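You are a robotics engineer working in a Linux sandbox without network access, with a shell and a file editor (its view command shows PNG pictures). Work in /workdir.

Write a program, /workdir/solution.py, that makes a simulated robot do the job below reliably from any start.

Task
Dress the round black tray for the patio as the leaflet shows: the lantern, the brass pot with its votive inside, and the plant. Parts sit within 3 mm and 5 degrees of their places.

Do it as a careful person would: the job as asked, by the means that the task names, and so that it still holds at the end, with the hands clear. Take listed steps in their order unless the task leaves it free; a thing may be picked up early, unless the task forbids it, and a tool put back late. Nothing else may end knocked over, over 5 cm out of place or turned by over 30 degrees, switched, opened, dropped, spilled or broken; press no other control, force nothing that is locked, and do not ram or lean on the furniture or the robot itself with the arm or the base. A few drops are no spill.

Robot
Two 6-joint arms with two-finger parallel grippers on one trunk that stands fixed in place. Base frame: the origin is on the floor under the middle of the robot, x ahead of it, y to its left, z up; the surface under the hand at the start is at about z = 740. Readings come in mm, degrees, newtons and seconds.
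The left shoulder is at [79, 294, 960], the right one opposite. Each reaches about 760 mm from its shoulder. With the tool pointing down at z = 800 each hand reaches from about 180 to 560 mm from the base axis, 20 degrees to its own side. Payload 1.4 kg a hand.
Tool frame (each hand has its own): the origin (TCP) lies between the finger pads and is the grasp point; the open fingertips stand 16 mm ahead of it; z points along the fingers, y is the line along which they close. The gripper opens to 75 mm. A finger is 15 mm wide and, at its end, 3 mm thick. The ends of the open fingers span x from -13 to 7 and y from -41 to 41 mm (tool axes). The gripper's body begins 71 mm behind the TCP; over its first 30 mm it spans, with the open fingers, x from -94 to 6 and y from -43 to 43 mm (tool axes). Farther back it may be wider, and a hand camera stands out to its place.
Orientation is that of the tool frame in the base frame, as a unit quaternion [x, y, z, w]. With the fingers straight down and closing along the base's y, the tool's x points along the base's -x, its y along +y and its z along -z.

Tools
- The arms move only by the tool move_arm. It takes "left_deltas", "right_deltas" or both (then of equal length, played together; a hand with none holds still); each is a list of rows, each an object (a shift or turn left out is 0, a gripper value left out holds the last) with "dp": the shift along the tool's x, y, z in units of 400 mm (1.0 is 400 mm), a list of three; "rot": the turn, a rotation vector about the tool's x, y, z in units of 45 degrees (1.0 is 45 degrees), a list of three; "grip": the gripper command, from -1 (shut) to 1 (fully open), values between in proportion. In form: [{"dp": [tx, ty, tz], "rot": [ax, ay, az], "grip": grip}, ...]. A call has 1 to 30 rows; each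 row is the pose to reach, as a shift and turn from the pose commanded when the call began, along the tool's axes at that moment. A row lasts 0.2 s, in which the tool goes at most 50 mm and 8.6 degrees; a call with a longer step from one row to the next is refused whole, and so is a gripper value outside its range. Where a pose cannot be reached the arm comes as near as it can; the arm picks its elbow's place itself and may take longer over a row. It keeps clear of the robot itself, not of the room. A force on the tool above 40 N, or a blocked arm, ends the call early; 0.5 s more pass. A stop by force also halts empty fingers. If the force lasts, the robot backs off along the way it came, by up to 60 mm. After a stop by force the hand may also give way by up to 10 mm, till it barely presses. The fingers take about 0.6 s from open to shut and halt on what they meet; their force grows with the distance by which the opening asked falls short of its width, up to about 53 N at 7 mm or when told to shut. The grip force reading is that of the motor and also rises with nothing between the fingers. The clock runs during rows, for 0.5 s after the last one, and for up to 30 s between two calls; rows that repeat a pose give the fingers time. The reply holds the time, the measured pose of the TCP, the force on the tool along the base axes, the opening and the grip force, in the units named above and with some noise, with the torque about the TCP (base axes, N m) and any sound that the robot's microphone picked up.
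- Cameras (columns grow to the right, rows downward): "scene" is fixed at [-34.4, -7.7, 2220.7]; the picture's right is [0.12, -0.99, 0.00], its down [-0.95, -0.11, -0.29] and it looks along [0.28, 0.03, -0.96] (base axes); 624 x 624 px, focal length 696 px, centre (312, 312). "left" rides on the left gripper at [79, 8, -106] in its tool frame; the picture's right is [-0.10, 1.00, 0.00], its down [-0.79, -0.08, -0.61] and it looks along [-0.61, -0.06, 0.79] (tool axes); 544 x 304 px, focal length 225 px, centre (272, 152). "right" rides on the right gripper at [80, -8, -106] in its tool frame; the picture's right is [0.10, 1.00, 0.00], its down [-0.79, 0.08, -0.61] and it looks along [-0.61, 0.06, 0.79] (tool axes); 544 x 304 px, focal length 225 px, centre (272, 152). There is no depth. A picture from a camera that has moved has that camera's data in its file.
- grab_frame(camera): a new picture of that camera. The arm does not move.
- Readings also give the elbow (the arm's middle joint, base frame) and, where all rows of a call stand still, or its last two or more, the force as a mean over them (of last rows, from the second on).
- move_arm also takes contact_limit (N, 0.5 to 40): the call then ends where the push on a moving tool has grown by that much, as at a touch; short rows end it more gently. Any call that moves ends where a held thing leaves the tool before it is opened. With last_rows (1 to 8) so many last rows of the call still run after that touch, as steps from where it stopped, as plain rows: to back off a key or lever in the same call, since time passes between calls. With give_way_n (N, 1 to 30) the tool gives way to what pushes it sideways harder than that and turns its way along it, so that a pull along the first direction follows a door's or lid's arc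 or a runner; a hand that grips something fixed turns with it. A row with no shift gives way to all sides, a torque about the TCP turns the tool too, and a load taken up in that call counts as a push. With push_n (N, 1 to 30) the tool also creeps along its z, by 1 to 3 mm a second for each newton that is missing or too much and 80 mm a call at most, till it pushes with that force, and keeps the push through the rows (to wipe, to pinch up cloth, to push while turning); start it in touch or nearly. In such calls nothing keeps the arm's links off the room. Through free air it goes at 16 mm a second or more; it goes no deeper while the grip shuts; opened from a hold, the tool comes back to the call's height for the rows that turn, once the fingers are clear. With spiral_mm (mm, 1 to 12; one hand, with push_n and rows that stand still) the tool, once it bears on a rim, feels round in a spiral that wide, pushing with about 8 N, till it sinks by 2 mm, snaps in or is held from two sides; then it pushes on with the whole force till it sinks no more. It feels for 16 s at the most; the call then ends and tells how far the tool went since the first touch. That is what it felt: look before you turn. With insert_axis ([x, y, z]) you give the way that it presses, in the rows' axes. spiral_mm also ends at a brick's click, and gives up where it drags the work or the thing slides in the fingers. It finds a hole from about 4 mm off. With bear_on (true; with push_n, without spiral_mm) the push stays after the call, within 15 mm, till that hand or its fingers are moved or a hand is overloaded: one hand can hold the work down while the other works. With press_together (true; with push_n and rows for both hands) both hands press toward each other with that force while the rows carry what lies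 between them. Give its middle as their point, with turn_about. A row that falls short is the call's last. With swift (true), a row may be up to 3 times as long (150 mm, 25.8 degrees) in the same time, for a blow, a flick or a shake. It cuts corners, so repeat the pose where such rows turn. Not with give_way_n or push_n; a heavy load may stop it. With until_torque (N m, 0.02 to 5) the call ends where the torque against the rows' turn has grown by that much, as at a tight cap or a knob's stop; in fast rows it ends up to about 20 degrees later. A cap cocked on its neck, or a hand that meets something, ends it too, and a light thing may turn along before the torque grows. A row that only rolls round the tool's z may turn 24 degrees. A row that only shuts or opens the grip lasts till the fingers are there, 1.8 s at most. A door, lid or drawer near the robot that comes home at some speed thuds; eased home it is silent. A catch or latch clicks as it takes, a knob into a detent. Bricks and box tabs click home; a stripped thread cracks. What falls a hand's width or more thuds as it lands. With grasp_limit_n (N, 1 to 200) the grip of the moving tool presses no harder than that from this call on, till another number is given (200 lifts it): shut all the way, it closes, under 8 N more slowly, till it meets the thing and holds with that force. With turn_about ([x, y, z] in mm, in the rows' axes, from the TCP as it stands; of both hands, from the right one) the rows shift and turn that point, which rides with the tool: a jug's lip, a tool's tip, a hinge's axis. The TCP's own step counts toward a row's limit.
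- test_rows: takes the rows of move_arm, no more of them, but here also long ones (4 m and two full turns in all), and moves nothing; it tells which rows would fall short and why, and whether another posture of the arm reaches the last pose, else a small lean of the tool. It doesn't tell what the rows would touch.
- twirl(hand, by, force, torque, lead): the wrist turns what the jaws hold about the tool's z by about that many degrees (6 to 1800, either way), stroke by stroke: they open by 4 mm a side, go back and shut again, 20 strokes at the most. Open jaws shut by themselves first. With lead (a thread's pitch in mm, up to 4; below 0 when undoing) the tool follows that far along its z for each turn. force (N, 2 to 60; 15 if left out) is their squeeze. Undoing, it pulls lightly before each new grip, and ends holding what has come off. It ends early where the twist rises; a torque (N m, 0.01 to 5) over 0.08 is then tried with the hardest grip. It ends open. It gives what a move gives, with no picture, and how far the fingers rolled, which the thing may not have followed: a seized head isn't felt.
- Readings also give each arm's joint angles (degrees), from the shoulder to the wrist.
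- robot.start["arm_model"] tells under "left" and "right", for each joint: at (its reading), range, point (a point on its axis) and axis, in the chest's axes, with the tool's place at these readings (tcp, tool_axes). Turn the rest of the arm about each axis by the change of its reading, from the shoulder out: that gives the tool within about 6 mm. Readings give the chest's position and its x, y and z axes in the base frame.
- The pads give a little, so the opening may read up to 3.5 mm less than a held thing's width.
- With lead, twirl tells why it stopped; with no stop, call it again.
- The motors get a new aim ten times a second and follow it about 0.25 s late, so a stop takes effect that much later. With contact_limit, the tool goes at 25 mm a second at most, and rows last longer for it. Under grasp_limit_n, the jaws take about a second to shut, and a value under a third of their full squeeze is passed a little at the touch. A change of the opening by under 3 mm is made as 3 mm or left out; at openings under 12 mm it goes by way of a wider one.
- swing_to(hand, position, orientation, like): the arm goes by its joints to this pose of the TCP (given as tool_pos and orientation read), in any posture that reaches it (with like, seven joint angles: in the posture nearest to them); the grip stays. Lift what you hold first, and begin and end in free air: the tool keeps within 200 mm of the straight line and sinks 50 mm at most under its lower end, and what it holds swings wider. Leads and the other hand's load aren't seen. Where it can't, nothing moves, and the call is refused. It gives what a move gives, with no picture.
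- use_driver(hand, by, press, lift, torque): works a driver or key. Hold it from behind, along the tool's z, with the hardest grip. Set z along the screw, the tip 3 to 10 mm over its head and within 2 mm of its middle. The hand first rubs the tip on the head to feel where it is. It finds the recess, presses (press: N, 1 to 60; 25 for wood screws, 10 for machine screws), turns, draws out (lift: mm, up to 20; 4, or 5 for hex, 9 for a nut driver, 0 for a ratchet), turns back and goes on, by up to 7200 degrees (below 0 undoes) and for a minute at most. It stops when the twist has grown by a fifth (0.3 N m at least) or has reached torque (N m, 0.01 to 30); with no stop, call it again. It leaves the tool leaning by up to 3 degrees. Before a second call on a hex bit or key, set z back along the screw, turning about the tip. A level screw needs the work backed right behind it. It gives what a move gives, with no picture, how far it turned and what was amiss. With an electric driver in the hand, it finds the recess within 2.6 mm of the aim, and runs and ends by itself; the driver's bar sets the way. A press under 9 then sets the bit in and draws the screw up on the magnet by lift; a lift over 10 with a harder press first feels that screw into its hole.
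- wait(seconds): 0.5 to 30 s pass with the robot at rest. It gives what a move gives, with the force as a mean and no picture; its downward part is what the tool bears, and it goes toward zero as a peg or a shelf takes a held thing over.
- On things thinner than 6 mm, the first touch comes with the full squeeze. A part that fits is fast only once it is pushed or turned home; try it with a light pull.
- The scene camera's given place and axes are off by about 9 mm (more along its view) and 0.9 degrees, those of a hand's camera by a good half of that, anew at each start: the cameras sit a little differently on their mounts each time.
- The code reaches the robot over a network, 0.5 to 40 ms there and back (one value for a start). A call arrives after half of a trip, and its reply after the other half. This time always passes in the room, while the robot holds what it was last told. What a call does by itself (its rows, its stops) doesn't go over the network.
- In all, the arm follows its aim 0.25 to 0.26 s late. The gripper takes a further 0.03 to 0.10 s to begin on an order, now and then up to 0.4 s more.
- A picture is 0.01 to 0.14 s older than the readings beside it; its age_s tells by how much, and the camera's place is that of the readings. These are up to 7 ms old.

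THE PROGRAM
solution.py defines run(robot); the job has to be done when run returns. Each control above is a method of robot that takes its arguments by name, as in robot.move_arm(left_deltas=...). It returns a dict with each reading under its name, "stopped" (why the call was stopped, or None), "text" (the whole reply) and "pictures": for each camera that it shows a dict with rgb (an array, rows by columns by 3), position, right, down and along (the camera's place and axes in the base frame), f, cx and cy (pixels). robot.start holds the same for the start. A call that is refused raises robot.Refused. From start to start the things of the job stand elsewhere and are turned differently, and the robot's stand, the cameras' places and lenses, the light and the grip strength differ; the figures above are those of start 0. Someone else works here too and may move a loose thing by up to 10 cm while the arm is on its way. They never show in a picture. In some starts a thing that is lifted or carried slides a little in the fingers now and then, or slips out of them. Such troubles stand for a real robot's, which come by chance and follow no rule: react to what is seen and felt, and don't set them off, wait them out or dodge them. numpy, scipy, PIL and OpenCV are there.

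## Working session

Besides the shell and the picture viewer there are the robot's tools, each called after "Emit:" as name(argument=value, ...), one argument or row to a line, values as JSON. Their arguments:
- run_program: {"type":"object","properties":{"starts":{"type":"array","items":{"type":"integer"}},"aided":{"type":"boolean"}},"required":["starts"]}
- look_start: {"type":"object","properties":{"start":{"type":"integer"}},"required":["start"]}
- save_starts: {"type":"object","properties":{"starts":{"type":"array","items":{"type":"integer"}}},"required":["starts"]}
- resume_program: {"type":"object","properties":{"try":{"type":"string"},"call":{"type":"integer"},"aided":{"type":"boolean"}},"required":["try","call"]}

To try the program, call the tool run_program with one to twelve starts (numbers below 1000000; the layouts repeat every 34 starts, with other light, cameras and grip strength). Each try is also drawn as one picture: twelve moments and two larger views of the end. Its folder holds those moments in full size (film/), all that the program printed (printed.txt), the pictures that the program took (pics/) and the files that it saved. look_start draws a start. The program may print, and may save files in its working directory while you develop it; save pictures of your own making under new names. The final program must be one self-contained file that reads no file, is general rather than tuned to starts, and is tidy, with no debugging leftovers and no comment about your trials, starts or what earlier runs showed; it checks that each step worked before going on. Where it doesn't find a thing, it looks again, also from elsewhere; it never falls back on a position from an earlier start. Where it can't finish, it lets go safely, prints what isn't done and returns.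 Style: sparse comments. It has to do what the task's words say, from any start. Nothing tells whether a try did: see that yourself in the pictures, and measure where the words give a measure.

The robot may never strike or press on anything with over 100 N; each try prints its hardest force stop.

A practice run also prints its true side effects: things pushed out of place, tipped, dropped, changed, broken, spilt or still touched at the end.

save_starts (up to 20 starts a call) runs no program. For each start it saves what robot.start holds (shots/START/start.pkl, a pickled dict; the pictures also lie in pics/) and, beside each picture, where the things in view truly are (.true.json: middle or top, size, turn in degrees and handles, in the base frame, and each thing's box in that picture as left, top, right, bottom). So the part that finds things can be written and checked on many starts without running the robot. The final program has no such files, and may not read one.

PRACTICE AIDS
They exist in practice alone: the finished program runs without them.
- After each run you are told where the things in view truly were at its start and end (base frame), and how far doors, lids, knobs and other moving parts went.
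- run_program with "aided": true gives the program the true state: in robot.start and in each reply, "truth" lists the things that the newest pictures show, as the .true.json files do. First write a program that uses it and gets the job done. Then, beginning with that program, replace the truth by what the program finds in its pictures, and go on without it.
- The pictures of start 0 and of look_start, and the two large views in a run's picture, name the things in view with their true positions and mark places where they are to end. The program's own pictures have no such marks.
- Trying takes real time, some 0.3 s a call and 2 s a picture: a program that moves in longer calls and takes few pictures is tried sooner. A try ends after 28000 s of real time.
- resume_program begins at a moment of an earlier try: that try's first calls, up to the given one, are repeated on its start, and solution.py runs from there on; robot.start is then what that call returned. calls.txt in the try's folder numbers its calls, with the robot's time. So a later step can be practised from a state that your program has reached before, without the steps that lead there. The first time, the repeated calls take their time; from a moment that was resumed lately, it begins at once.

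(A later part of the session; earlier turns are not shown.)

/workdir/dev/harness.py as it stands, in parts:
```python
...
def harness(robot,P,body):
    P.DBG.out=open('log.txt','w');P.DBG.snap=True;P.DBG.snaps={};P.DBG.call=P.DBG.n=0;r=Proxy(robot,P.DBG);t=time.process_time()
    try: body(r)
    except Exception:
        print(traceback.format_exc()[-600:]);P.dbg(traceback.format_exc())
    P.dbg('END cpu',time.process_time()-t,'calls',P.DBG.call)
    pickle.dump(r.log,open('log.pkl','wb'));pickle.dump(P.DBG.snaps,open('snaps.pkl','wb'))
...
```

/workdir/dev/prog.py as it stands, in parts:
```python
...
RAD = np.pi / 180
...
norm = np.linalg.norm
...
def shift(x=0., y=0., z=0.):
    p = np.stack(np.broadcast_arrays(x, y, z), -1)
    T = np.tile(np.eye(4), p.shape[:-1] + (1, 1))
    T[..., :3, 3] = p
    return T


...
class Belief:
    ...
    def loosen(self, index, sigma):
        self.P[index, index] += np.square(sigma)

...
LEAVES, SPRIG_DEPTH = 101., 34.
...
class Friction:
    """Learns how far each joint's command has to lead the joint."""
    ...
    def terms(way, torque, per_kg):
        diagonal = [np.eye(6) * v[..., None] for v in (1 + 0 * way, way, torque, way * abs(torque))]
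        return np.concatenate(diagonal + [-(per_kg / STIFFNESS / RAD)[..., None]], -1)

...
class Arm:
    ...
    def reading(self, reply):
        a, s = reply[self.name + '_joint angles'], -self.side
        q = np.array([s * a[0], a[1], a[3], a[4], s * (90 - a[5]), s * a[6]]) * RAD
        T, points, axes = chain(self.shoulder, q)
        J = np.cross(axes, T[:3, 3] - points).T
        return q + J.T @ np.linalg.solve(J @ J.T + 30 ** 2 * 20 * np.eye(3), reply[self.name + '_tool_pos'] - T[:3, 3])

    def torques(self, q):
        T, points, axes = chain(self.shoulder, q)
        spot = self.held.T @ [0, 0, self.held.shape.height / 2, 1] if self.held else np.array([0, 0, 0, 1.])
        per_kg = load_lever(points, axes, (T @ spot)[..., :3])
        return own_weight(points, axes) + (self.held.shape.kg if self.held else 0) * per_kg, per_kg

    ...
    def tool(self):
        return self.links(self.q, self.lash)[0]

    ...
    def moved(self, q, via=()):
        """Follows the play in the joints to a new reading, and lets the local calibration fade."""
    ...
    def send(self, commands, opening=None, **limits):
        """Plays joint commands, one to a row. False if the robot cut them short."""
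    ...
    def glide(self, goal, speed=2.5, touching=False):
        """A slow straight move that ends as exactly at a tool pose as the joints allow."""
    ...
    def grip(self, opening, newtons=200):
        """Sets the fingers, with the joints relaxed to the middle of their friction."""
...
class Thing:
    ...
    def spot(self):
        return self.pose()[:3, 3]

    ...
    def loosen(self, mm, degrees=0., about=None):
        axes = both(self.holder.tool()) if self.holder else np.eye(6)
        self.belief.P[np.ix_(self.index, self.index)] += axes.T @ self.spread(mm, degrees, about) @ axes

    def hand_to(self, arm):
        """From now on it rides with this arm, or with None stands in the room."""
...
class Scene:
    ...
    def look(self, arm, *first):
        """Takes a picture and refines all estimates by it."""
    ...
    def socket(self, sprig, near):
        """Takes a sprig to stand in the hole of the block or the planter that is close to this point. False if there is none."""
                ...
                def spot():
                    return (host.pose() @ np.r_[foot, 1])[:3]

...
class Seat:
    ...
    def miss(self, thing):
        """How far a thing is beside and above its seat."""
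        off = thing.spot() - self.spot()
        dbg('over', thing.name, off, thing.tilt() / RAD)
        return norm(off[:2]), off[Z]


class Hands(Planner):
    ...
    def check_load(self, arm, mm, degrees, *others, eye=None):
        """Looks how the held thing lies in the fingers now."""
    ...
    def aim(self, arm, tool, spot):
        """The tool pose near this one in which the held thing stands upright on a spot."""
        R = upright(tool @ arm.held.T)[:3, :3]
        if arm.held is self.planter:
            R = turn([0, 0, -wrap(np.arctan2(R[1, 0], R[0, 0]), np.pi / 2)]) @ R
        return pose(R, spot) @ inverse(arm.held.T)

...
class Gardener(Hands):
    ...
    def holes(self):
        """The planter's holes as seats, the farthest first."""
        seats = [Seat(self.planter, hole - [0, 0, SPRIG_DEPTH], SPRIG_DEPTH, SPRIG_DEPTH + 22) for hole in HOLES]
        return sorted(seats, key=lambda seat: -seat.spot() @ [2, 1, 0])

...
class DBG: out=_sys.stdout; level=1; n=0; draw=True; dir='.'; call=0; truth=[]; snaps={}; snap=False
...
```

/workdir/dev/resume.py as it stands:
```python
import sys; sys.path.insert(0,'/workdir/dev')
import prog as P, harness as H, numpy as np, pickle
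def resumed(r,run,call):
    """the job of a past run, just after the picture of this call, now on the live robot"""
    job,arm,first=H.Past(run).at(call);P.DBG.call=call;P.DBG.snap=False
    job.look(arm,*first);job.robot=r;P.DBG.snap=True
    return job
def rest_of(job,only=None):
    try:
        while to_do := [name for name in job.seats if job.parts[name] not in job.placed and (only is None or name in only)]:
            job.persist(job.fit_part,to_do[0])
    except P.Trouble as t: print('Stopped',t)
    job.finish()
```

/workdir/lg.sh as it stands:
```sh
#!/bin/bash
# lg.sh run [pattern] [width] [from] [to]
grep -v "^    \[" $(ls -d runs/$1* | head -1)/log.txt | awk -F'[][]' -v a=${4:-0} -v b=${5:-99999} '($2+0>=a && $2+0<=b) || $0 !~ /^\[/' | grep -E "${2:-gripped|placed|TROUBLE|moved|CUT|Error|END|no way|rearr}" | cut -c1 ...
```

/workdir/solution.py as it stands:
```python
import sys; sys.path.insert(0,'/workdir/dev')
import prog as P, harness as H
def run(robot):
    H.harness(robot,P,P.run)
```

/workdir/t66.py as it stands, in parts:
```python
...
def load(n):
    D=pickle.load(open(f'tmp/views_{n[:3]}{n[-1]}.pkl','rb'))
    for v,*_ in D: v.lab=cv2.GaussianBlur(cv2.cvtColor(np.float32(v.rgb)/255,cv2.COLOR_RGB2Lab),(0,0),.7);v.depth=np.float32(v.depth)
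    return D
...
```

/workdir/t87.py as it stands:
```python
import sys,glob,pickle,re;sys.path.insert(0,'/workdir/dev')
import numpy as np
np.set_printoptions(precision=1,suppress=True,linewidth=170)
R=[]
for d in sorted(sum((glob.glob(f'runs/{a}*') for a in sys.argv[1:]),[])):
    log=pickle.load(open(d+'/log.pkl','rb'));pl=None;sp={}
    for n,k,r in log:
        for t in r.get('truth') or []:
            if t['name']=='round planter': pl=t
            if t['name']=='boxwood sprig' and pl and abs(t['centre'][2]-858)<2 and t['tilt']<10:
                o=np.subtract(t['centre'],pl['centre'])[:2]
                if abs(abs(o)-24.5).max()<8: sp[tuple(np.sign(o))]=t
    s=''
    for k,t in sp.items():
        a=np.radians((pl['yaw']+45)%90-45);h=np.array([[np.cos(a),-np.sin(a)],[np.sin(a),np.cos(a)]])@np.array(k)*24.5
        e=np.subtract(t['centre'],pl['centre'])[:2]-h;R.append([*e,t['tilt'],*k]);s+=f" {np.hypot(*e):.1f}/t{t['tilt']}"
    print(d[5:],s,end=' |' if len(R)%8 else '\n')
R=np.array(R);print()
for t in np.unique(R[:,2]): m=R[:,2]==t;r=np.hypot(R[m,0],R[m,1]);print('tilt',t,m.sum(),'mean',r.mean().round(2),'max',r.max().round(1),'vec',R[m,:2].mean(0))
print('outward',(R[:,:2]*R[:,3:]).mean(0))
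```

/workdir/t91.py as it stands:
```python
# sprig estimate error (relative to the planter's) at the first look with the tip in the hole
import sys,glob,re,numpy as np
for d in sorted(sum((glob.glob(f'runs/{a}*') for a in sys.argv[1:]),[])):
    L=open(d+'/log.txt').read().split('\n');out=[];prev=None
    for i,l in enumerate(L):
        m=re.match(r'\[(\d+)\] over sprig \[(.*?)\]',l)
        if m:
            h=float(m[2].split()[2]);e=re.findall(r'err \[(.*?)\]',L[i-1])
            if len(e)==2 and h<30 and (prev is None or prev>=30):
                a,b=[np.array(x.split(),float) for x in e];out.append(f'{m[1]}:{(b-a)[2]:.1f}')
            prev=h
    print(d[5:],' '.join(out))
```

Emit:
run_program(
  starts=[163,166,165,155,149,152,168,161,197,200],
  aided=true,
)

```text
start 163: the program ran to its end; ended at 1074 s after 571 calls; force stops 0; side effects: none; picture: runs/028_start163/film.png
truly, at the start (base frame, mm): round tray middle [338.0, -65.0, 750.0], turned -89.0 degrees; lantern base middle [260.0, 207.0, 754.0], turned -86.0 degrees; battery candle middle [397.0, 214.0, 785.0], turned 44.0 degrees; lattice sleeve middle [486.0, 364.0, 815.0], turned -156.0 degrees; lantern lid middle [281.0, 355.0, 761.0], turned -94.0 degrees; brass pot middle [224.0, -340.0, 771.0], turned 75.0 degrees; scented votive middle [444.0, 143.0, 762.0], turned -85.0 degrees; round planter middle [405.0, -310.0, 789.0], turned -90.0 degrees; boxwood sprig middle [413.0, -504.0, 802.0], turned 138.0 degrees; boxwood sprig middle [439.0, -416.0, 815.0], turned -77.0 degrees; boxwood sprig middle [551.0, -335.0, 762.0], turned -31.0 degrees; boxwood sprig middle [586.0, -531.0, 762.0], turned -40.0 degrees; sprig block middle [407.0, -466.0, 760.0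], turned -77.0 degrees; tray leaflet middle [632.0, 36.0, 873.0], turned -90.0 degrees
truly, at the end (base frame, mm): round tray middle [338.0, -65.0, 750.0], turned -89.0 degrees; lantern base middle [408.0, -18.0, 759.0], turned 4.0 degrees; lattice sleeve middle [408.0, -18.0, 827.0], turned 146.0 degrees; lantern lid middle [407.0, -17.0, 916.0], turned -174.0 degrees; brass pot middle [262.0, -30.0, 776.0], turned 92.0 degrees; pot lid middle [261.0, -30.0, 822.0], turned -55.0 degrees; round planter middle [346.0, -150.0, 794.0], turned -90.0 degrees; boxwood sprig middle [320.0, -123.0, 858.0], turned 163.0 degrees; boxwood sprig middle [324.0, -172.0, 858.0], turned -4.0 degrees; boxwood sprig middle [373.0, -174.0, 858.0], turned 176.0 degrees; boxwood sprig middle [370.0, -125.0, 858.0], turned 132.0 degrees; time plate middle [320.0, 595.0, 758.0], turned -90.0 degrees; face panel middle [280.0, -720.0, 756.0], turned -90.0 degrees; day plate middle [385.0, 570.0, 758.0], turned -90.0 degrees; panel rest middle [280.0, -720.0, 746.0], turned -90.0 degrees; sprig block middle [407.0, -466.0, 760.0], turned -77.0 degrees
The tray is dressed.

start 166: the program ran to its end; ended at 1057 s after 558 calls; force stops 0; side effects: none; picture: runs/028_start166/film.png
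truly, at the start (base frame, mm): round tray middle [345.0, 45.0, 750.0], turned -90.0 degrees; lantern base middle [212.0, 311.0, 754.0], turned -83.0 degrees; battery candle middle [497.0, 429.0, 785.0], turned -118.0 degrees; lattice sleeve middle [403.0, 307.0, 815.0], turned -155.0 degrees; lantern lid middle [286.0, 472.0, 761.0], turned -52.0 degrees; brass pot middle [227.0, -211.0, 771.0], turned -90.0 degrees; scented votive middle [553.0, 293.0, 762.0], turned -135.0 degrees; pot lid middle [222.0, -348.0, 762.0], turned -78.0 degrees; round planter middle [371.0, -214.0, 789.0], turned 104.0 degrees; boxwood sprig middle [344.0, -355.0, 802.0], turned -32.0 degrees; boxwood sprig middle [453.0, -321.0, 815.0], turned -90.0 degrees; boxwood sprig middle [386.0, -467.0, 762.0], turned -55.0 degrees; boxwood sprig middle [641.0, -369.0, 762.0], turned -53.0 degrees; sprig block middle [410.0, -360.0, 760.0], turned -90.0 degrees; day plate middle [385.0, 670.0, 758.0], turned -90.0 degrees; time plate middle [320.0, 695.0, 758.0], turned -90.0 degrees
truly, at the end (base frame, mm): round tray middle [345.0, 45.0, 750.0], turned -90.0 degrees; lantern base middle [414.0, 94.0, 759.0], turned -93.0 degrees; lattice sleeve middle [414.0, 93.0, 827.0], turned 174.0 degrees; lantern lid middle [414.0, 94.0, 916.0], turned -122.0 degrees; brass pot middle [268.0, 81.0, 776.0], turned -67.0 degrees; pot lid middle [267.0, 80.0, 822.0], turned 173.0 degrees; round planter middle [352.0, -39.0, 794.0], turned 90.0 degrees; boxwood sprig middle [379.0, -17.0, 858.0], turned 57.0 degrees; boxwood sprig middle [325.0, -66.0, 858.0], turned -50.0 degrees; boxwood sprig middle [328.0, -14.0, 858.0], turned 135.0 degrees; boxwood sprig middle [376.0, -63.0, 858.0], turned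 145.0 degrees; face panel middle [280.0, -620.0, 756.0], turned -90.0 degrees; panel rest middle [280.0, -620.0, 746.0], turned -90.0 degrees; time plate middle [320.0, 695.0, 758.0], turned -90.0 degrees; day plate middle [385.0, 670.0, 758.0], turned -90.0 degrees; letterbox hatch middle [420.0, -620.0, 753.0], turned -90.0 degrees
The tray is dressed.

start 165: the program ran to its end; ended at 1158 s after 621 calls; force stops 0; side effects: none; picture: runs/028_start165/film.png
truly, at the start (base frame, mm): round tray middle [324.0, -9.0, 750.0], turned -92.0 degrees; lantern base middle [224.0, 245.0, 754.0], turned 180.0 degrees; battery candle middle [335.0, 305.0, 785.0], turned -86.0 degrees; lattice sleeve middle [498.0, 379.0, 815.0], turned 58.0 degrees; lantern lid middle [216.0, 413.0, 761.0], turned -13.0 degrees; brass pot middle [228.0, -260.0, 771.0], turned -86.0 degrees; scented votive middle [519.0, 199.0, 762.0], turned 165.0 degrees; pot lid middle [244.0, -399.0, 762.0], turned -88.0 degrees; round planter middle [382.0, -265.0, 789.0], turned -87.0 degrees; boxwood sprig middle [269.0, -519.0, 762.0], turned -110.0 degrees; boxwood sprig middle [524.0, -414.0, 762.0], turned 158.0 degrees; boxwood sprig middle [493.0, -207.0, 762.0], turned -174.0 degrees; boxwood sprig middle [450.0, -450.0, 815.0], turned -90.0 degrees; face panel middle [280.0, -670.0, 756.0], turned -90.0 degrees; sprig block middle [410.0, -410.0, 760.0], turned -90.0 degrees; panel rest middle [280.0, -670.0, 746.0], turned -90.0 degrees
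truly, at the end (base frame, mm): round tray middle [324.0, -9.0, 750.0], turned -92.0 degrees; lantern base middle [393.0, 39.0, 759.0], turned -113.0 degrees; lattice sleeve middle [394.0, 39.0, 827.0], turned 5.0 degrees; lantern lid middle [393.0, 39.0, 916.0], turned 8.0 degrees; brass pot middle [247.0, 28.0, 776.0], turned -56.0 degrees; pot lid middle [247.0, 27.0, 822.0], turned 21.0 degrees; round planter middle [331.0, -94.0, 794.0], turned -90.0 degrees; boxwood sprig middle [306.0, -67.0, 858.0], turned 118.0 degrees; boxwood sprig middle [356.0, -69.0, 858.0], turned 147.0 degrees; boxwood sprig middle [355.0, -119.0, 858.0], turned 161.0 degrees; boxwood sprig middle [305.0, -121.0, 858.0], turned -31.0 degrees; face panel middle [280.0, -670.0, 756.0], turned -90.0 degrees; time plate middle [320.0, 645.0, 758.0], turned -90.0 degrees; panel rest middle [280.0, -670.0, 746.0], turned -90.0 degrees; day plate middle [385.0, 620.0, 758.0], turned -90.0 degrees; sprig block middle [410.0, -410.0, 760.0], turned -90.0 degrees
The tray is dressed.

start 155: the program ran to its end; ended at 1155 s after 623 calls; force stops 0; side effects: none; picture: runs/028_start155/film.png
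truly, at the start (base frame, mm): round tray middle [376.0, 137.0, 750.0], turned -88.0 degrees; lantern base middle [227.0, 402.0, 754.0], turned -90.0 degrees; battery candle middle [364.0, 399.0, 785.0], turned 84.0 degrees; lattice sleeve middle [416.0, 578.0, 815.0], turned 101.0 degrees; lantern lid middle [233.0, 547.0, 761.0], turned 87.0 degrees; brass pot middle [226.0, -106.0, 771.0], turned -89.0 degrees; scented votive middle [444.0, 401.0, 762.0], turned -76.0 degrees; pot lid middle [251.0, -259.0, 762.0], turned -99.0 degrees; round planter middle [405.0, -110.0, 789.0], turned -90.0 degrees; boxwood sprig middle [531.0, -283.0, 763.0], turned -30.0 degrees; boxwood sprig middle [438.0, -219.0, 815.0], turned -94.0 degrees; boxwood sprig middle [624.0, -121.0, 762.0], turned 125.0 degrees; boxwood sprig middle [434.0, -372.0, 763.0], turned -86.0 degrees; face panel middle [280.0, -520.0, 756.0], turned -90.0 degrees; panel rest middle [280.0, -520.0, 746.0], turned -90.0 degrees; letterbox hatch middle [420.0, -520.0, 753.0], turned -90.0 degrees
truly, at the end (base frame, mm): round tray middle [376.0, 137.0, 750.0], turned -88.0 degrees; lantern base middle [446.0, 184.0, 759.0], turned -120.0 degrees; lattice sleeve middle [446.0, 184.0, 827.0], turned 47.0 degrees; lantern lid middle [445.0, 185.0, 916.0], turned 7.0 degrees; brass pot middle [300.0, 173.0, 776.0], turned -41.0 degrees; pot lid middle [299.0, 174.0, 822.0], turned -71.0 degrees; round planter middle [382.0, 52.0, 794.0], turned -91.0 degrees; boxwood sprig middle [408.0, 75.0, 858.0], turned 98.0 degrees; boxwood sprig middle [358.0, 29.0, 858.0], turned -65.0 degrees; boxwood sprig middle [360.0, 75.0, 858.0], turned 125.0 degrees; boxwood sprig middle [407.0, 28.0, 858.0],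 turned 115.0 degrees; face panel middle [280.0, -520.0, 756.0], turned -90.0 degrees; panel rest middle [280.0, -520.0, 746.0], turned -90.0 degrees; letterbox hatch middle [420.0, -520.0, 753.0], turned -90.0 degrees; letterbox frame middle [355.0, -795.0, 757.0], turned -90.0 degrees
The tray is dressed.

start 149: the program ran to its end; ended at 1071 s after 552 calls; force stops 0; side effects: none; picture: runs/028_start149/film.png
truly, at the start (base frame, mm): round tray middle [389.0, 90.0, 750.0], turned -97.0 degrees; lantern base middle [288.0, 353.0, 754.0], turned -93.0 degrees; battery candle middle [407.0, 317.0, 785.0], turned -124.0 degrees; lattice sleeve middle [528.0, 413.0, 815.0], turned 17.0 degrees; lantern lid middle [338.0, 508.0, 761.0], turned 27.0 degrees; brass pot middle [282.0, -158.0, 771.0], turned -90.0 degrees; scented votive middle [599.0, 519.0, 762.0], turned 94.0 degrees; pot lid middle [313.0, -382.0, 762.0], turned 172.0 degrees; round planter middle [455.0, -160.0, 789.0], turned -90.0 degrees; boxwood sprig middle [624.0, -167.0, 762.0], turned 118.0 degrees; boxwood sprig middle [416.0, -230.0, 779.0], turned -107.0 degrees; boxwood sprig middle [630.0, -297.0, 762.0], turned 177.0 degrees; boxwood sprig middle [558.0, -374.0, 762.0], turned -3.0 degrees; face panel middle [330.0, -570.0, 756.0], turned -90.0 degrees; panel rest middle [330.0, -570.0, 746.0], turned -90.0 degrees; sprig block middle [460.0, -310.0, 760.0], turned -90.0 degrees
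truly, at the end (base frame, mm): round tray middle [389.0, 90.0, 750.0], turned -97.0 degrees; lantern base middle [457.0, 140.0, 759.0], turned -132.0 degrees; lattice sleeve middle [457.0, 140.0, 827.0], turned -14.0 degrees; lantern lid middle [458.0, 140.0, 916.0], turned -33.0 degrees; brass pot middle [312.0, 126.0, 776.0], turned -54.0 degrees; pot lid middle [311.0, 126.0, 822.0], turned -108.0 degrees; round planter middle [398.0, 6.0, 794.0], turned -89.0 degrees; boxwood sprig middle [372.0, -22.0, 858.0], turned 107.0 degrees; boxwood sprig middle [423.0, -19.0, 858.0], turned -4.0 degrees; boxwood sprig middle [374.0, 32.0, 858.0], turned 93.0 degrees; boxwood sprig middle [420.0, 28.0, 858.0], turned 116.0 degrees; face panel middle [330.0, -570.0, 756.0], turned -90.0 degrees; panel rest middle [330.0, -570.0, 746.0], turned -90.0 degrees; time plate middle [370.0, 745.0, 758.0], turned -90.0 degrees; letterbox hatch middle [470.0, -570.0, 753.0], turned -90.0 degrees
The tray is dressed.

start 152: the program ran to its end; ended at 1178 s after 619 calls; force stops 0; side effects: none; picture: runs/028_start152/film.png
truly, at the start (base frame, mm): round tray middle [445.0, 45.0, 750.0], turned -90.0 degrees; lantern base middle [358.0, 301.0, 754.0], turned -80.0 degrees; battery candle middle [493.0, 256.0, 785.0], turned -51.0 degrees; lattice sleeve middle [643.0, 416.0, 815.0], turned -31.0 degrees; lantern lid middle [336.0, 447.0, 761.0], turned -7.0 degrees; brass pot middle [331.0, -191.0, 771.0], turned -92.0 degrees; scented votive middle [490.0, 343.0, 762.0], turned -117.0 degrees; pot lid middle [340.0, -366.0, 762.0], turned -3.0 degrees; round planter middle [499.0, -214.0, 789.0], turned -96.0 degrees; boxwood sprig middle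 [525.0, -385.0, 803.0], turned -29.0 degrees; boxwood sprig middle [653.0, -201.0, 762.0], turned -143.0 degrees; boxwood sprig middle [629.0, -466.0, 762.0], turned -89.0 degrees; boxwood sprig middle [649.0, -317.0, 762.0], turned 53.0 degrees; face panel middle [380.0, -620.0, 756.0], turned -90.0 degrees; panel rest middle [380.0, -620.0, 746.0], turned -90.0 degrees; sprig block middle [510.0, -360.0, 760.0], turned -90.0 degrees
truly, at the end (base frame, mm): round tray middle [445.0, 45.0, 750.0], turned -90.0 degrees; lantern base middle [516.0, 93.0, 759.0], turned -110.0 degrees; lattice sleeve middle [515.0, 93.0, 827.0], turned -68.0 degrees; lantern lid middle [514.0, 93.0, 916.0], turned -57.0 degrees; brass pot middle [368.0, 81.0, 776.0], turned -60.0 degrees; pot lid middle [369.0, 82.0, 822.0], turned 58.0 degrees; round planter middle [454.0, -40.0, 794.0], turned -90.0 degrees; boxwood sprig middle [481.0, -63.0, 858.0], turned -55.0 degrees; boxwood sprig middle [478.0, -13.0, 858.0], turned 145.0 degrees; boxwood sprig middle [427.0, -66.0, 858.0], turned 125.0 degrees; boxwood sprig middle [430.0, -14.0, 858.0], turned 86.0 degrees; face panel middle [380.0, -620.0, 756.0], turned -90.0 degrees; panel rest middle [380.0, -620.0, 746.0], turned -90.0 degrees; time plate middle [420.0, 695.0, 758.0], turned -90.0 degrees
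The tray is dressed.

start 168: the program ran to its end; ended at 1072 s after 574 calls; force stops 0; side effects: none; picture: runs/028_start168/film.png
truly, at the start (base frame, mm): round tray middle [437.0, -22.0, 750.0], turned 92.0 degrees; lantern base middle [316.0, 235.0, 754.0], turned -81.0 degrees; battery candle middle [448.0, 211.0, 785.0], turned 4.0 degrees; lattice sleeve middle [618.0, 359.0, 815.0], turned -17.0 degrees; lantern lid middle [324.0, 409.0, 761.0], turned -78.0 degrees; brass pot middle [293.0, -275.0, 771.0], turned -94.0 degrees; scented votive middle [572.0, 194.0, 762.0], turned 100.0 degrees; pot lid middle [286.0, -408.0, 762.0], turned -92.0 degrees; round planter middle [452.0, -271.0, 789.0], turned -88.0 degrees; boxwood sprig middle [559.0, -469.0, 763.0], turned -143.0 degrees; boxwood sprig middle [700.0, -347.0, 762.0], turned -56.0 degrees; boxwood sprig middle [421.0, -489.0, 802.0], turned 156.0 degrees; boxwood sprig middle [280.0, -508.0, 762.0], turned 139.0 degrees; time plate middle [370.0, 645.0, 758.0], turned -90.0 degrees; day plate middle [435.0, 620.0, 758.0], turned -90.0 degrees; sprig block middle [439.0, -443.0, 760.0], turned -91.0 degrees
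truly, at the end (base frame, mm): round tray middle [437.0, -22.0, 750.0], turned 92.0 degrees; lantern base middle [507.0, 26.0, 759.0], turned -101.0 degrees; lattice sleeve middle [506.0, 27.0, 827.0], turned -52.0 degrees; lantern lid middle [506.0, 26.0, 916.0], turned -137.0 degrees; brass pot middle [359.0, 12.0, 776.0], turned -80.0 degrees; pot lid middle [358.0, 12.0, 822.0], turned -3.0 degrees; round planter middle [446.0, -109.0, 794.0], turned -90.0 degrees; boxwood sprig middle [422.0, -83.0, 858.0], turned 84.0 degrees; boxwood sprig middle [421.0, -133.0, 858.0], turned -65.0 degrees; boxwood sprig middle [471.0, -84.0, 858.0], turned 76.0 degrees; boxwood sprig middle [471.0, -134.0, 858.0], turned -170.0 degrees; face panel middle [330.0, -670.0, 756.0], turned -90.0 degrees; time plate middle [370.0, 645.0, 758.0], turned -90.0 degrees; panel rest middle [330.0, -670.0, 746.0], turned -90.0 degrees; day plate middle [435.0, 620.0, 758.0], turned -90.0 degrees; sprig block middle [439.0, -443.0, 760.0], turned -91.0 degrees
The tray is dressed.

start 161: the program ran to its end; ended at 1283 s after 685 calls; force stops 0; side effects: none; picture: runs/028_start161/film.png
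truly, at the start (base frame, mm): round tray middle [324.0, -47.0, 750.0], turned -88.0 degrees; lantern base middle [245.0, 200.0, 754.0], turned -90.0 degrees; battery candle middle [499.0, 273.0, 785.0], turned 74.0 degrees; lattice sleeve middle [385.0, 223.0, 815.0], turned 11.0 degrees; lantern lid middle [238.0, 359.0, 761.0], turned -81.0 degrees; brass pot middle [250.0, -309.0, 771.0], turned 163.0 degrees; scented votive middle [509.0, 378.0, 762.0], turned -113.0 degrees; pot lid middle [244.0, -523.0, 762.0], turned -31.0 degrees; round planter middle [398.0, -311.0, 789.0], turned -91.0 degrees; boxwood sprig middle [509.0, -538.0, 762.0], turned 91.0 degrees; boxwood sprig middle [601.0, -423.0, 762.0], turned -64.0 degrees; boxwood sprig middle [389.0, -559.0, 762.0], turned 44.0 degrees; boxwood sprig middle [507.0, -294.0, 762.0], turned -129.0 degrees; sprig block middle [410.0, -460.0, 760.0], turned -90.0 degrees; face panel middle [280.0, -720.0, 756.0], turned -90.0 degrees; tray leaflet middle [612.0, -21.0, 873.0], turned -88.0 degrees
truly, at the end (base frame, mm): round tray middle [324.0, -47.0, 750.0], turned -88.0 degrees; lantern base middle [394.0, 2.0, 759.0], turned -140.0 degrees; battery candle middle [394.0, 2.0, 797.0], turned 39.0 degrees; lattice sleeve middle [394.0, 2.0, 827.0], turned -11.0 degrees; lantern lid middle [393.0, 3.0, 916.0], turned 169.0 degrees; brass pot middle [249.0, -13.0, 776.0], turned -163.0 degrees; pot lid middle [248.0, -12.0, 822.0], turned 89.0 degrees; round planter middle [333.0, -133.0, 794.0], turned -90.0 degrees; boxwood sprig middle [357.0, -107.0, 858.0], turned 175.0 degrees; boxwood sprig middle [308.0, -108.0, 858.0], turned 145.0 degrees; boxwood sprig middle [309.0, -157.0, 858.0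], turned 95.0 degrees; boxwood sprig middle [360.0, -159.0, 858.0], turned 177.0 degrees; day plate middle [385.0, 570.0, 758.0], turned -90.0 degrees; face panel middle [280.0, -720.0, 756.0], turned -90.0 degrees; panel rest middle [280.0, -720.0, 746.0], turned -90.0 degrees; sprig block middle [410.0, -460.0, 760.0], turned -90.0 degrees
The tray is dressed.

start 197: the program ran to its end; ended at 1104 s after 596 calls; force stops 0; side effects: none; picture: runs/028_start197/film.png
truly, at the start (base frame, mm): round tray middle [338.0, -65.0, 750.0], turned -89.0 degrees; lantern base middle [260.0, 207.0, 754.0], turned -86.0 degrees; battery candle middle [397.0, 214.0, 785.0], turned 44.0 degrees; lattice sleeve middle [486.0, 364.0, 815.0], turned -156.0 degrees; lantern lid middle [281.0, 355.0, 761.0], turned -94.0 degrees; brass pot middle [224.0, -340.0, 771.0], turned 75.0 degrees; scented votive middle [444.0, 143.0, 762.0], turned -85.0 degrees; pot lid middle [224.0, -482.0, 762.0], turned -174.0 degrees; round planter middle [405.0, -310.0, 789.0], turned -90.0 degrees; boxwood sprig middle [413.0, -504.0, 802.0], turned 138.0 degrees; boxwood sprig middle [439.0, -416.0, 815.0], turned -77.0 degrees; boxwood sprig middle [551.0, -335.0, 762.0], turned -31.0 degrees; boxwood sprig middle [586.0, -531.0, 762.0], turned -40.0 degrees; sprig block middle [407.0, -466.0, 760.0], turned -77.0 degrees; tray leaflet middle [632.0, 36.0, 873.0], turned -90.0 degrees
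truly, at the end (base frame, mm): round tray middle [338.0, -65.0, 750.0], turned -89.0 degrees; lantern base middle [408.0, -17.0, 759.0], turned -85.0 degrees; lattice sleeve middle [409.0, -18.0, 827.0], turned 153.0 degrees; lantern lid middle [408.0, -17.0, 916.0], turned -174.0 degrees; brass pot middle [262.0, -30.0, 776.0], turned 90.0 degrees; pot lid middle [262.0, -29.0, 822.0], turned -43.0 degrees; round planter middle [345.0, -151.0, 794.0], turned -90.0 degrees; boxwood sprig middle [321.0, -126.0, 858.0], turned 165.0 degrees; boxwood sprig middle [322.0, -177.0, 858.0], turned -17.0 degrees; boxwood sprig middle [370.0, -176.0, 858.0], turned 145.0 degrees; boxwood sprig middle [371.0, -126.0, 858.0], turned 146.0 degrees; time plate middle [320.0, 595.0, 758.0], turned -90.0 degrees; face panel middle [280.0, -720.0, 756.0], turned -90.0 degrees; day plate middle [385.0, 570.0, 758.0], turned -90.0 degrees; panel rest middle [280.0, -720.0, 746.0], turned -90.0 degrees; sprig block middle [407.0, -466.0, 760.0], turned -77.0 degrees
The tray is dressed.

start 200: the program ran to its end; ended at 1232 s after 654 calls; force stops 0; side effects: none; picture: runs/028_start200/film.png
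truly, at the start (base frame, mm): round tray middle [345.0, 45.0, 750.0], turned -90.0 degrees; lantern base middle [212.0, 311.0, 754.0], turned -83.0 degrees; battery candle middle [497.0, 429.0, 785.0], turned -118.0 degrees; lattice sleeve middle [403.0, 307.0, 815.0], turned -155.0 degrees; lantern lid middle [286.0, 472.0, 761.0], turned -52.0 degrees; brass pot middle [227.0, -211.0, 771.0], turned -90.0 degrees; scented votive middle [553.0, 293.0, 762.0], turned -135.0 degrees; pot lid middle [222.0, -348.0, 762.0], turned -78.0 degrees; round planter middle [371.0, -214.0, 789.0], turned 104.0 degrees; boxwood sprig middle [344.0, -355.0, 802.0], turned -32.0 degrees; boxwood sprig middle [453.0, -321.0, 815.0], turned -90.0 degrees; boxwood sprig middle [386.0, -467.0, 762.0], turned -55.0 degrees; boxwood sprig middle [641.0, -369.0, 762.0], turned -53.0 degrees; sprig block middle [410.0, -360.0, 760.0], turned -90.0 degrees; tray leaflet middle [680.0, -6.0, 873.0], turned -85.0 degrees
truly, at the end (base frame, mm): round tray middle [345.0, 45.0, 750.0], turned -90.0 degrees; lantern base middle [414.0, 93.0, 759.0], turned -95.0 degrees; lattice sleeve middle [414.0, 93.0, 827.0], turned 175.0 degrees; lantern lid middle [415.0, 93.0, 916.0], turned -121.0 degrees; brass pot middle [268.0, 82.0, 776.0], turned -97.0 degrees; pot lid middle [269.0, 81.0, 822.0], turned 64.0 degrees; round planter middle [351.0, -40.0, 794.0], turned 90.0 degrees; boxwood sprig middle [375.0, -15.0, 858.0], turned 63.0 degrees; boxwood sprig middle [327.0, -63.0, 858.0], turned -40.0 degrees; boxwood sprig middle [326.0, -15.0, 858.0], turned 135.0 degrees; boxwood sprig middle [375.0, -67.0, 858.0], turned 144.0 degrees; face panel middle [280.0, -620.0, 756.0],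 turned -90.0 degrees; panel rest middle [280.0, -620.0, 746.0], turned -90.0 degrees; time plate middle [320.0, 695.0, 758.0], turned -90.0 degrees; day plate middle [385.0, 670.0, 758.0], turned -90.0 degrees; letterbox hatch middle [420.0, -620.0, 753.0], turned -90.0 degrees
The tray is dressed.
```

```bash
cd /workdir; python acc.py 028; python t87.py 028 | tail -12; python t91.py 028; for r in runs/028*; do echo "$r $(grep -E 'TROUBLE|CUT|UNSTACK' $r/log.txt | cut -c1-90 | tr '\n' ';')"; done; python t90.py 028 | grep planter | tr '\n' ' '
```

```text
028_start149   1.7( 0.5)    0.1( 1.3)    2.1( 0.2)    0.1( 1.2)    2.8( 0.7)    2.1( 0.4)    1.0( 0.2)    1.4( 0.6)  
028_start152   1.6( 1.5)    0.1( 0.6)    1.6( 1.6)    1.0( 1.2)    0.8( 2.8)    0.8( 0.9)    1.5( 1.8)    1.0( 1.1)  
028_start155   1.4( 0.3)    1.0( 1.3)    1.8( 1.3)    2.0( 2.0)    0.8( 1.1)    1.8( 1.9)    1.1( 1.0)    1.0( 1.1)  
028_start161   2.1( 1.3)    2.8( 1.9)    0.4( 1.0)    2.2( 1.8)    0.4( 1.4)    0.4( 1.7)    1.4( 0.7)    1.4( 0.3)  
028_start163   0.7( 0.1)    1.4( 0.8)    1.8( 1.9)    2.2( 2.0)    1.8( 1.3)    1.8( 0.9)    0.9( 1.3)    1.0( 0.5)  
028_start165   0.5( 0.7)    1.1( 0.7)    1.0( 0.7)    1.1( 0.7)    0.8( 0.6)    0.8( 1.1)    0.1( 0.4)    1.0( 0.3)  
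028_start166   0.8( 0.6)    0.1( 0.8)    0.7( 0.9)    0.9( 0.5)    0.7( 0.8)    1.0( 1.0)    1.3( 0.8)    0.7( 0.9)  
028_start168   2.8( 1.9)    2.2( 0.9)    0.8( 1.7)    2.2( 0.8)    0.7( 1.0)    0.7( 1.9)    2.7( 1.1)    1.0( 1.6)  
028_start197   1.4( 0.8)    1.4( 1.3)    0.8( 0.9)    1.4( 1.8)    2.2( 1.4)    2.2( 1.1)    1.0( 1.5)    0.8( 0.9)  
028_start200   1.4( 1.6)    1.1( 0.6)    1.0( 1.1)    0.1( 0.5)    0.7( 1.0)    1.0( 1.5)    1.0( 1.6)    0.8( 1.4)  
['planter', 'pot', 'lantern base', 'votive', 'candle', 'sleeve', 'pot lid', 'lantern lid']
est-true mean
 [[-0.21 -0.03  0.43  0.27  0.46  0.64  0.52  0.79]
 [ 0.21  0.13 -0.31  0.04 -0.55 -0.26  0.12 -0.36]]
sd
 [[0.81 0.49 0.6  0.5  0.88 0.9  0.47 0.49]
 [0.42 0.64 0.5  0.69 0.79 0.82 0.64 0.67]]
true-plan mean
 [[ 0.29  0.44 -0.03  0.54 -0.03 -0.03  0.04 -0.43]
 [-0.52 -0.32 -0.55 -0.62 -0.25 -0.65 -0.22 -0.25]]
sd
 [[1.19 0.8  0.8  0.81 0.8  0.8  1.   0.4 ]
 [0.87 1.02 0.87 1.   1.12 0.94 0.9  0.81]]
028_start149  3.6/t4 0.9/t0 2.1/t3 3.6/t3 |028_start152  2.5/t2 2.9/t3 1.6/t0 2.9/t4
028_start155  1.5/t2 1.3/t0 2.8/t3 1.4/t0 |028_start161  1.6/t0 2.9/t4 0.7/t0 0.7/t0
028_start163  0.7/t0 2.5/t2 2.9/t3 3.5/t4 |028_start165  0.7/t0 0.7/t0 2.5/t2 2.9/t3
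028_start166  3.5/t3 0.7/t0 0.7/t0 3.5/t4 |028_start168  0.7/t0 0.7/t0 1.6/t2 0.7/t0
028_start197  1.6/t0 0.7/t0 0.7/t0 2.1/t2 |028_start200  0.7/t0 2.5/t3 0.7/t0 1.6/t0

tilt 0.0 21 mean 0.95 max 1.6 vec [0.2 0.5]
tilt 2.0 6 mean 2.14 max 2.5 vec [0.8 0.7]
tilt 3.0 8 mean 2.93 max 3.6 vec [ 0.3 -0.8]
tilt 4.0 5 mean 3.3 max 3.6 vec [-0.4 -1.2]
outward [0.3 0.5]
028_start149 330:0.3 395:4.3 466:1.3 533:0.9
028_start152 392:0.0 433:1.9 530:2.7 598:1.2
028_start155 429:-0.3 499:2.1 565:0.9 607:1.3
028_start161 458:-1.2 527:0.0 599:0.8 668:0.1
028_start163 364:-0.9 433:-1.2 504:0.7 554:9.8
028_start165 445:0.9 489:0.4 561:0.7 604:0.2
028_start166 361:-0.9 430:-0.5 499:4.6 542:-0.8
028_start168 365:0.6 411:1.8 484:4.1 556:0.1
028_start197 393:8.1 462:0.1 535:0.9 579:0.5
028_start200 457:0.0 528:0.2 597:1.2 638:1.0
runs/028_start149 
runs/028_start152 [451] TROUBLE Trouble('the sprig is not where it was');
runs/028_start155 [312] TROUBLE Trouble('the pot lid does not go into its place');
runs/028_start161 [76] TROUBLE Trouble('the planter is not in its place');[164] TROUBLE Trouble('the lantern base is not in its place');[379] TROUBLE Trouble('the sprig is not where it was');
runs/028_start163 [120] TROUBLE Trouble('the lantern base is not where it was');
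runs/028_start165 [76] TROUBLE Trouble('the planter is not in its place');[148] TROUBLE Trouble('the pot is not in its place');
runs/028_start166 [76] TROUBLE Trouble('the planter is not in its place');
runs/028_start168 
runs/028_start197 [266] CUT right stopped in row 10 (right hand): the held thing left the tool; the commande;[266] TROUBLE Trouble('the right arm was stopped');
runs/028_start200 [86] TROUBLE Trouble('the planter is not in its place');[120] TROUBLE Trouble('the pot is not where it was');[327] CUT right stopped in row 8 (right hand): the held thing left the tool; the commanded;[327] TROUBLE Trouble('the right arm was stopped');
    planter      planter      planter      planter      planter 559:[1 0]0     planter      planter      planter      planter      planter  
```

View /workdir/runs/028_start166/film.png

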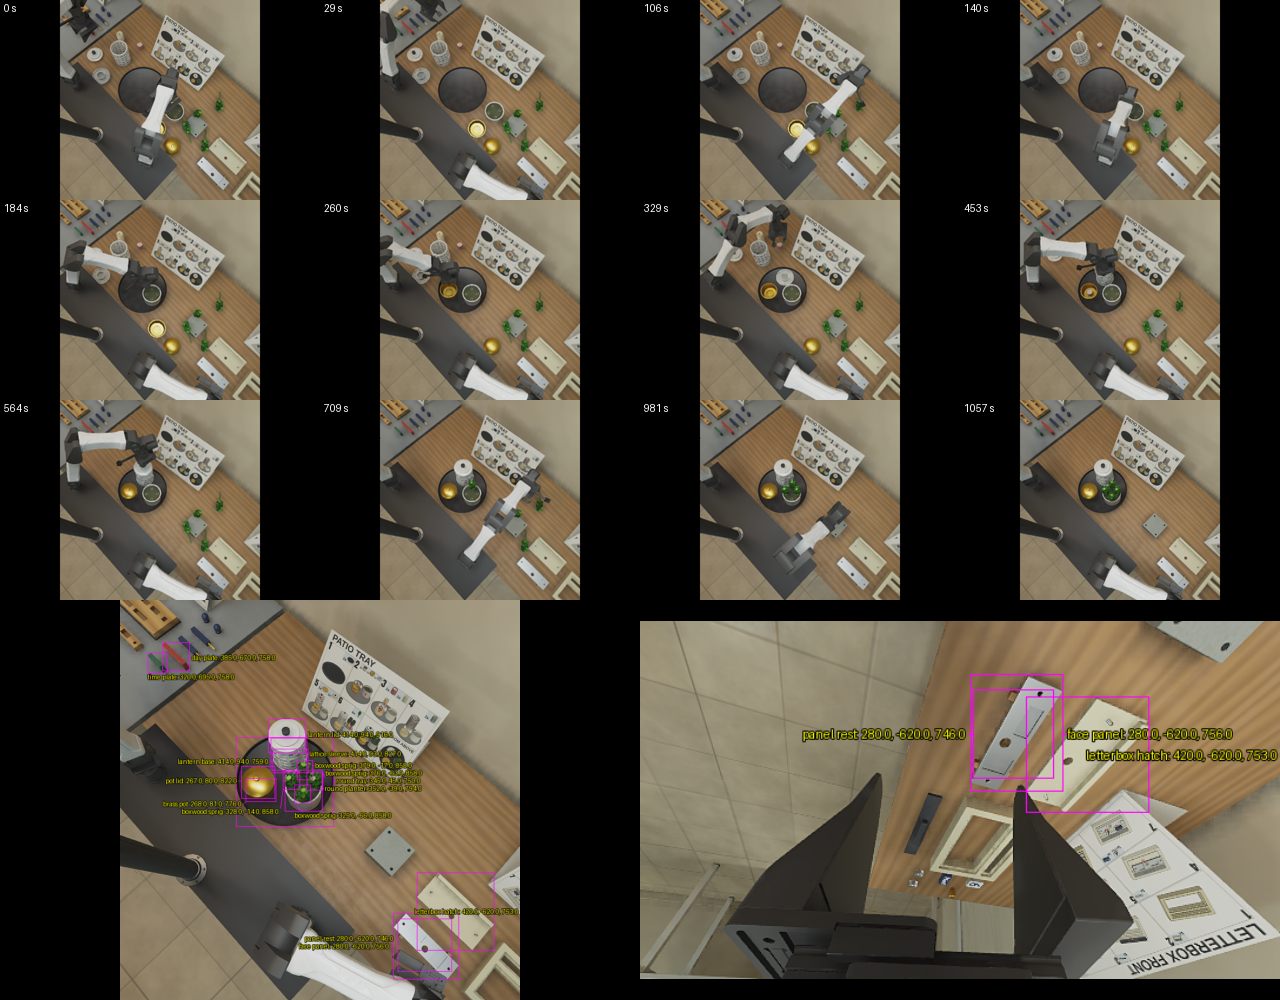

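```bash
cd /workdir
python t90.py 028 | grep -v planter | cut -c1-260
```

```text
start149 h13:1 :1 W50:1 :4 o:4 b:4 | h10:0 :0 W50:0 o:0 b:0 | h12:1 :1 W50:1 :0 o:0 b:0 :3 | h12:0 :0 W50:0 :1 o:3 b:3 
start152 h14:1 :0 W50:0 :2 o:2 b:2 | h11:1 :1 W50:1 :0 o:3 b:3 | h11:0 :0 W50:0 o:0 b:0 | h13:1 :0 W50:0 :4 o:4 b:4 
start155 h16:0 h2:0 W50h2:0 :2 o:2 b:2 | h11:1 :0 W50:0 o:0 b:0 | h15:1 :1 W50:1 :3 o:3 b:3 | h12:1 h13:1 :1 W50:1 :0 o:0 b:0 
start161 h16:0 h2:0 W50h2:0 :0 o:0 b:0 | h14:1 h1:1 W50h1:1 :3 o:3 b:3 :4 | h14:1 :1 W50:1 :0 o:0 b:0 | h14:1 h1:1 W50h1:1 :0 o:0 b:0 
start163 h16:0 h3:0 W50h3:0 :0 o:0 b:0 | h15:1 h1:1 W50h1:1 :0 o:0 b:0 :2 | h12:1 h1:1 W50h1:1 :2 o:2 b:2 :3 | h15:2 h3:2 :4 W50:4 o:4 b:4 
start165 h12:1 :0 W50:0 :1 o:1 b:1 :0 :1 :0 | h13:1 :1 W50:1 o:1 b:1 :0 | h13:0 :0 W50:0 :2 o:2 b:2 | h14:0 h1:0 W50h1:0 :3 o:3 b:3 
start166 h15:1 h1:1 W50h1:1 :3 o:2 b:2 :3 | h15:1 h3:0 W50h3:0 :0 o:0 b:0 | h10:0 :0 W50:0 o:0 b:0 | h15:2 :2 W50:2 :4 o:4 b:4 
start168 h15:0 h1:0 W50h1:0 :0 o:0 b:0 | h12:1 :1 W50:1 :0 o:0 b:0 | h10:0 :0 W50:0 o:0 b:0 :2 | h14:1 h1:1 W50h1:1 :0 o:0 b:0 
start197 h17:1 h5:1 :1 W50:1 :0 o:0 b:0 | h14:1 :1 W50:1 :0 o:0 b:0 | h13:1 :1 W50:1 :0 o:0 b:0 | h14:0 :0 W50:0 :2 o:2 b:2 
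start200 h14:1 h1:1 W50h1:1 :0 o:0 b:0 | h14:0 :0 W50:0 :3 o:3 b:3 | h13:0 :0 W50:0 o:0 b:0 | h13:1 :1 W50:1 :0 o:0 b:0 
```

```bash
cd /workdir && ./lg.sh 028_start166 "over sprig|release|placed sprig" 100 350 372; ./lg.sh 028_start166 "release|review" 40; python - <<'E'
import pickle
log=pickle.load(open('runs/028_start166/log.pkl','rb'))
print([t for t in log[363][2]['truth'] if 'sprig' in t['name']][:1]); print(log[366][1].keys(),log[366][2]['text'][:300])
E
cat dev/hooks.py | head -40
```

```text
[351] over sprig [ 8.72  4.62 52.8 ] 0.83
[353] over sprig [ 0.75 -0.07 45.14] 0.05
[355] over sprig [ 0.95  1.27 41.3 ] 0.29
[357] over sprig [-2.3  -1.04 37.87] 0.35
[359] over sprig [ 0.71  0.07 40.54] 0.51
[361] over sprig [ 0.45 -0.61 25.58] 0.47
[363] over sprig [ 0.84 -1.11 14.4 ] 0.09
[365] over sprig [ 0.94 -0.73 -0.28] 0.17
[365] release 50
[369] placed sprig
[365] release 50
[434] release 50
[503] release 50
[546] release 50
[557] review [('planter', 0.9, 0), ('pot
[{'name': 'boxwood sprig', 'centre': [377.0, -15.0, 873.0], 'size': [45.0, 45.0, 138.0], 'yaw': 56.0, 'tilt': 1, 'foot_top_z': [804.0, 943.0]}]
dict_keys(['right_deltas', 'grasp_limit_n']) time_s: 691.1
left_tool_pos: [339.5, 79.6, 949.2]
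left_orientation: [-0.337, 0.835, -0.435, 0.011]
left_contact_force: [-5.7, 0.2, -0.9]
left_mean force: [-5.91, -0.6, -0.8]
left_ft_torque: [0.03, -0.08, 0.12]
left_width: 74.9
left_grasp_force: 0.1
left_joint angles: [16.2, -2.8, 0.0, 136.3, 7.8, 52
# dev hooks: logging + overlays
import pickle as _pk, os as _os, sys as _sys, time as _time
np.set_printoptions(precision=2,suppress=True,linewidth=220)
class DBG: out=_sys.stdout; level=1; n=0; draw=True; dir='.'; call=0; truth=[]; snaps={}; snap=False
_ALL={**SHAPES,"prop":PROP,"slab":SLAB[0]};_NAMES={id(s):n for n,s in _ALL.items()}
def _shape(n): return _ALL[n]
Shape.__reduce__=lambda s:(_shape,(_NAMES[id(s)],))
_HOLDS=[*HOLDS.values(),BY_LEAVES,BY_STEM,ASKEW,*TURNING["votive"],*TURNING["candle"]]
def _hold(k): return _HOLDS[k]
Hold.__reduce__=lambda s:(_hold,(_HOLDS.index(s),))
def dbg(*a,level=1,trace=False):
    if trace:
        import traceback;a=(*a,'Error',traceback.format_exc())
    if level<=DBG.level or DBG.out is not _sys.stdout: print(('' if level==1 else '    ')+f'[{DBG.call}]',*[round(float(x),2) if isinstance(x,(float,np.floating)) else x for x in a],file=DBG.out,flush=True)
def overlay(job,view,z=2):
    im=cv2.resize(view.rgb,None,fx=z,fy=z,interpolation=cv2.INTER_CUBIC);cam=view.camera
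    for t in job.known():
        f=view.fits.get(t);T=inverse(cam)@t.pose()
        if f is None: continue
        col=(0,255,0) if f.match>.45 else (255,0,0)
        for p,d in zip(pixels(carry(T,f.edges[:,:3])),f.d): cv2.circle(im,tuple(((p+.5)*z*8-4).astype(int)),5,col if abs(d)<.9 else (255,0,255),-1,cv2.LINE_AA,3)
    return im
def dbg_view(job,view,when,first=()):
    if when=='before':
        DBG.n+=1
        if DBG.snap:
            r=job.robot;job.robot=None;DBG.snaps[DBG.call]=_pk.dumps((job,view.arm,first));job.robot=r
        return
    dbg('look',DBG.n,view.arm.name,' '.join(f"{t.name[:3]}{t.name[-1]}:{f.count}/{f.match*100:.0f}" for t,f in view.fits.items() if f))
    o=''
    for t in first:
        if t.T is None: continue
        c=(t.pose()@[0,0,t.shape.height/2,1])[:3];m=[x for x in DBG.truth if x['name'].endswith(t.name)]
        if m: x=min(m,key=lambda x:norm(c-x['centre']));o+=f" | {t.name} true {np.array(x['centre']).astype(int)} t{x['tilt']} y{x['yaw']:.0f} err {np.round(c-x['centre'],1)} t{t.tilt()/RAD:.1f}"
    if o: dbg('   ',o)
    if DBG.draw: cv2.imwrite(f'{DBG.dir}/v{DBG.call:03d}.jpg',overlay(job,view)[...,::-1],[1,85])
```

```bash
cd /workdir && cat > dev/exp1.py <<'E'
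import sys; sys.path.insert(0,'/workdir/dev')
import prog as P, harness as H, numpy as np
from prog import *
from resume import resumed
def body(r):
    job=resumed(r,'028_start166',363);P.DBG.snap=False;P.DBG.draw=False
    arm,watcher=job.right,job.left;sprig=arm.held;seat=job.holes()[0];tool=arm.tool();out=open('exp.txt','w')
    def truth():
        return min((t for t in arm.reply['truth'] if 'sprig' in t['name']),key=lambda t:np.linalg.norm(np.subtract(t['centre'],[377,-15,858])))
    def move(height,aside=0.):
        above=sprig.spot()[Z]-seat.spot()[Z]-SPRIG_DEPTH;touching=min(height,above)<2
        if touching and height>max(above,0): arm.glide(shift(z=height+2-above)@arm.tool(),touching=True)
        arm.glide(job.aim(arm,tool,seat.spot()+aside+[0,0,SPRIG_DEPTH+height]),touching=height<2)
        if touching: job.planter.loosen((.2,.2,0),(0,0,.2))
        job.check_load(arm,.15,.7+touching,job.planter,eye=watcher)
        b,a=seat.miss(sprig);return b,a-SPRIG_DEPTH
    def fingers(w,relax,n=3,newtons=200):
        u=arm.q+Friction.terms(np.zeros(6),*arm.torques(arm.q))@arm.friction.x*RAD if relax else arm.command
        arm.send(np.linspace(arm.command,u,3)[[1]+[2]*n],w,grasp_limit_n=newtons);arm.moved(arm.reading(arm.reply))
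        return f"{arm.width:.0f}:{truth()['tilt']}"
    for k in range(60):
        v='ABCDE'[k%5]
        if k:
            for attempt in range(4):
                move(10)
                for more in (0,.2,.4,.6):
                    if move(6)[0]<1+more: break
                b,a=move(-9)
                if b<2.5 and a<-5: move(-21);break
            else: return
        move(-SPRIG_DEPTH-.5+2.5*(v=='E'))
        t0=truth();T0=arm.tool();off=T0[:3,:3].T@((sprig.spot()-seat.spot())*[1,1,0]);s=[]
        sprig.hand_to(None)
        if v in 'AC': s.append(fingers(50,v=='A',5))
        else:
            for i,w in enumerate((40,43.5,47,50.5)): s.append(fingers(w,v=='B' and i==0))
        s.append(fingers(arm.opening,False,5));t1=truth()
        print(v,'off',np.round(off,1),'t0',t0['tilt'],np.int32(t0['centre']),' '.join(s),np.int32(t1['centre']),'tcp',np.round(arm.tool()[:3,3]-T0[:3,3],1),file=out,flush=True)
        job.socket(sprig,seat.spot());arm.grip(0,8);job.look(watcher,job.planter,sprig);sprig.hand_to(arm);sprig.loosen(1,2)
    print('y axis',np.round(arm.tool()[:3,1],2),'planter',[t['centre'] for t in arm.reply['truth'] if 'planter' in t['name']])
def run(robot):
    H.harness(robot,P,body)
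E
cp dev/exp1.py solution.py
```

```text
(no output)
```

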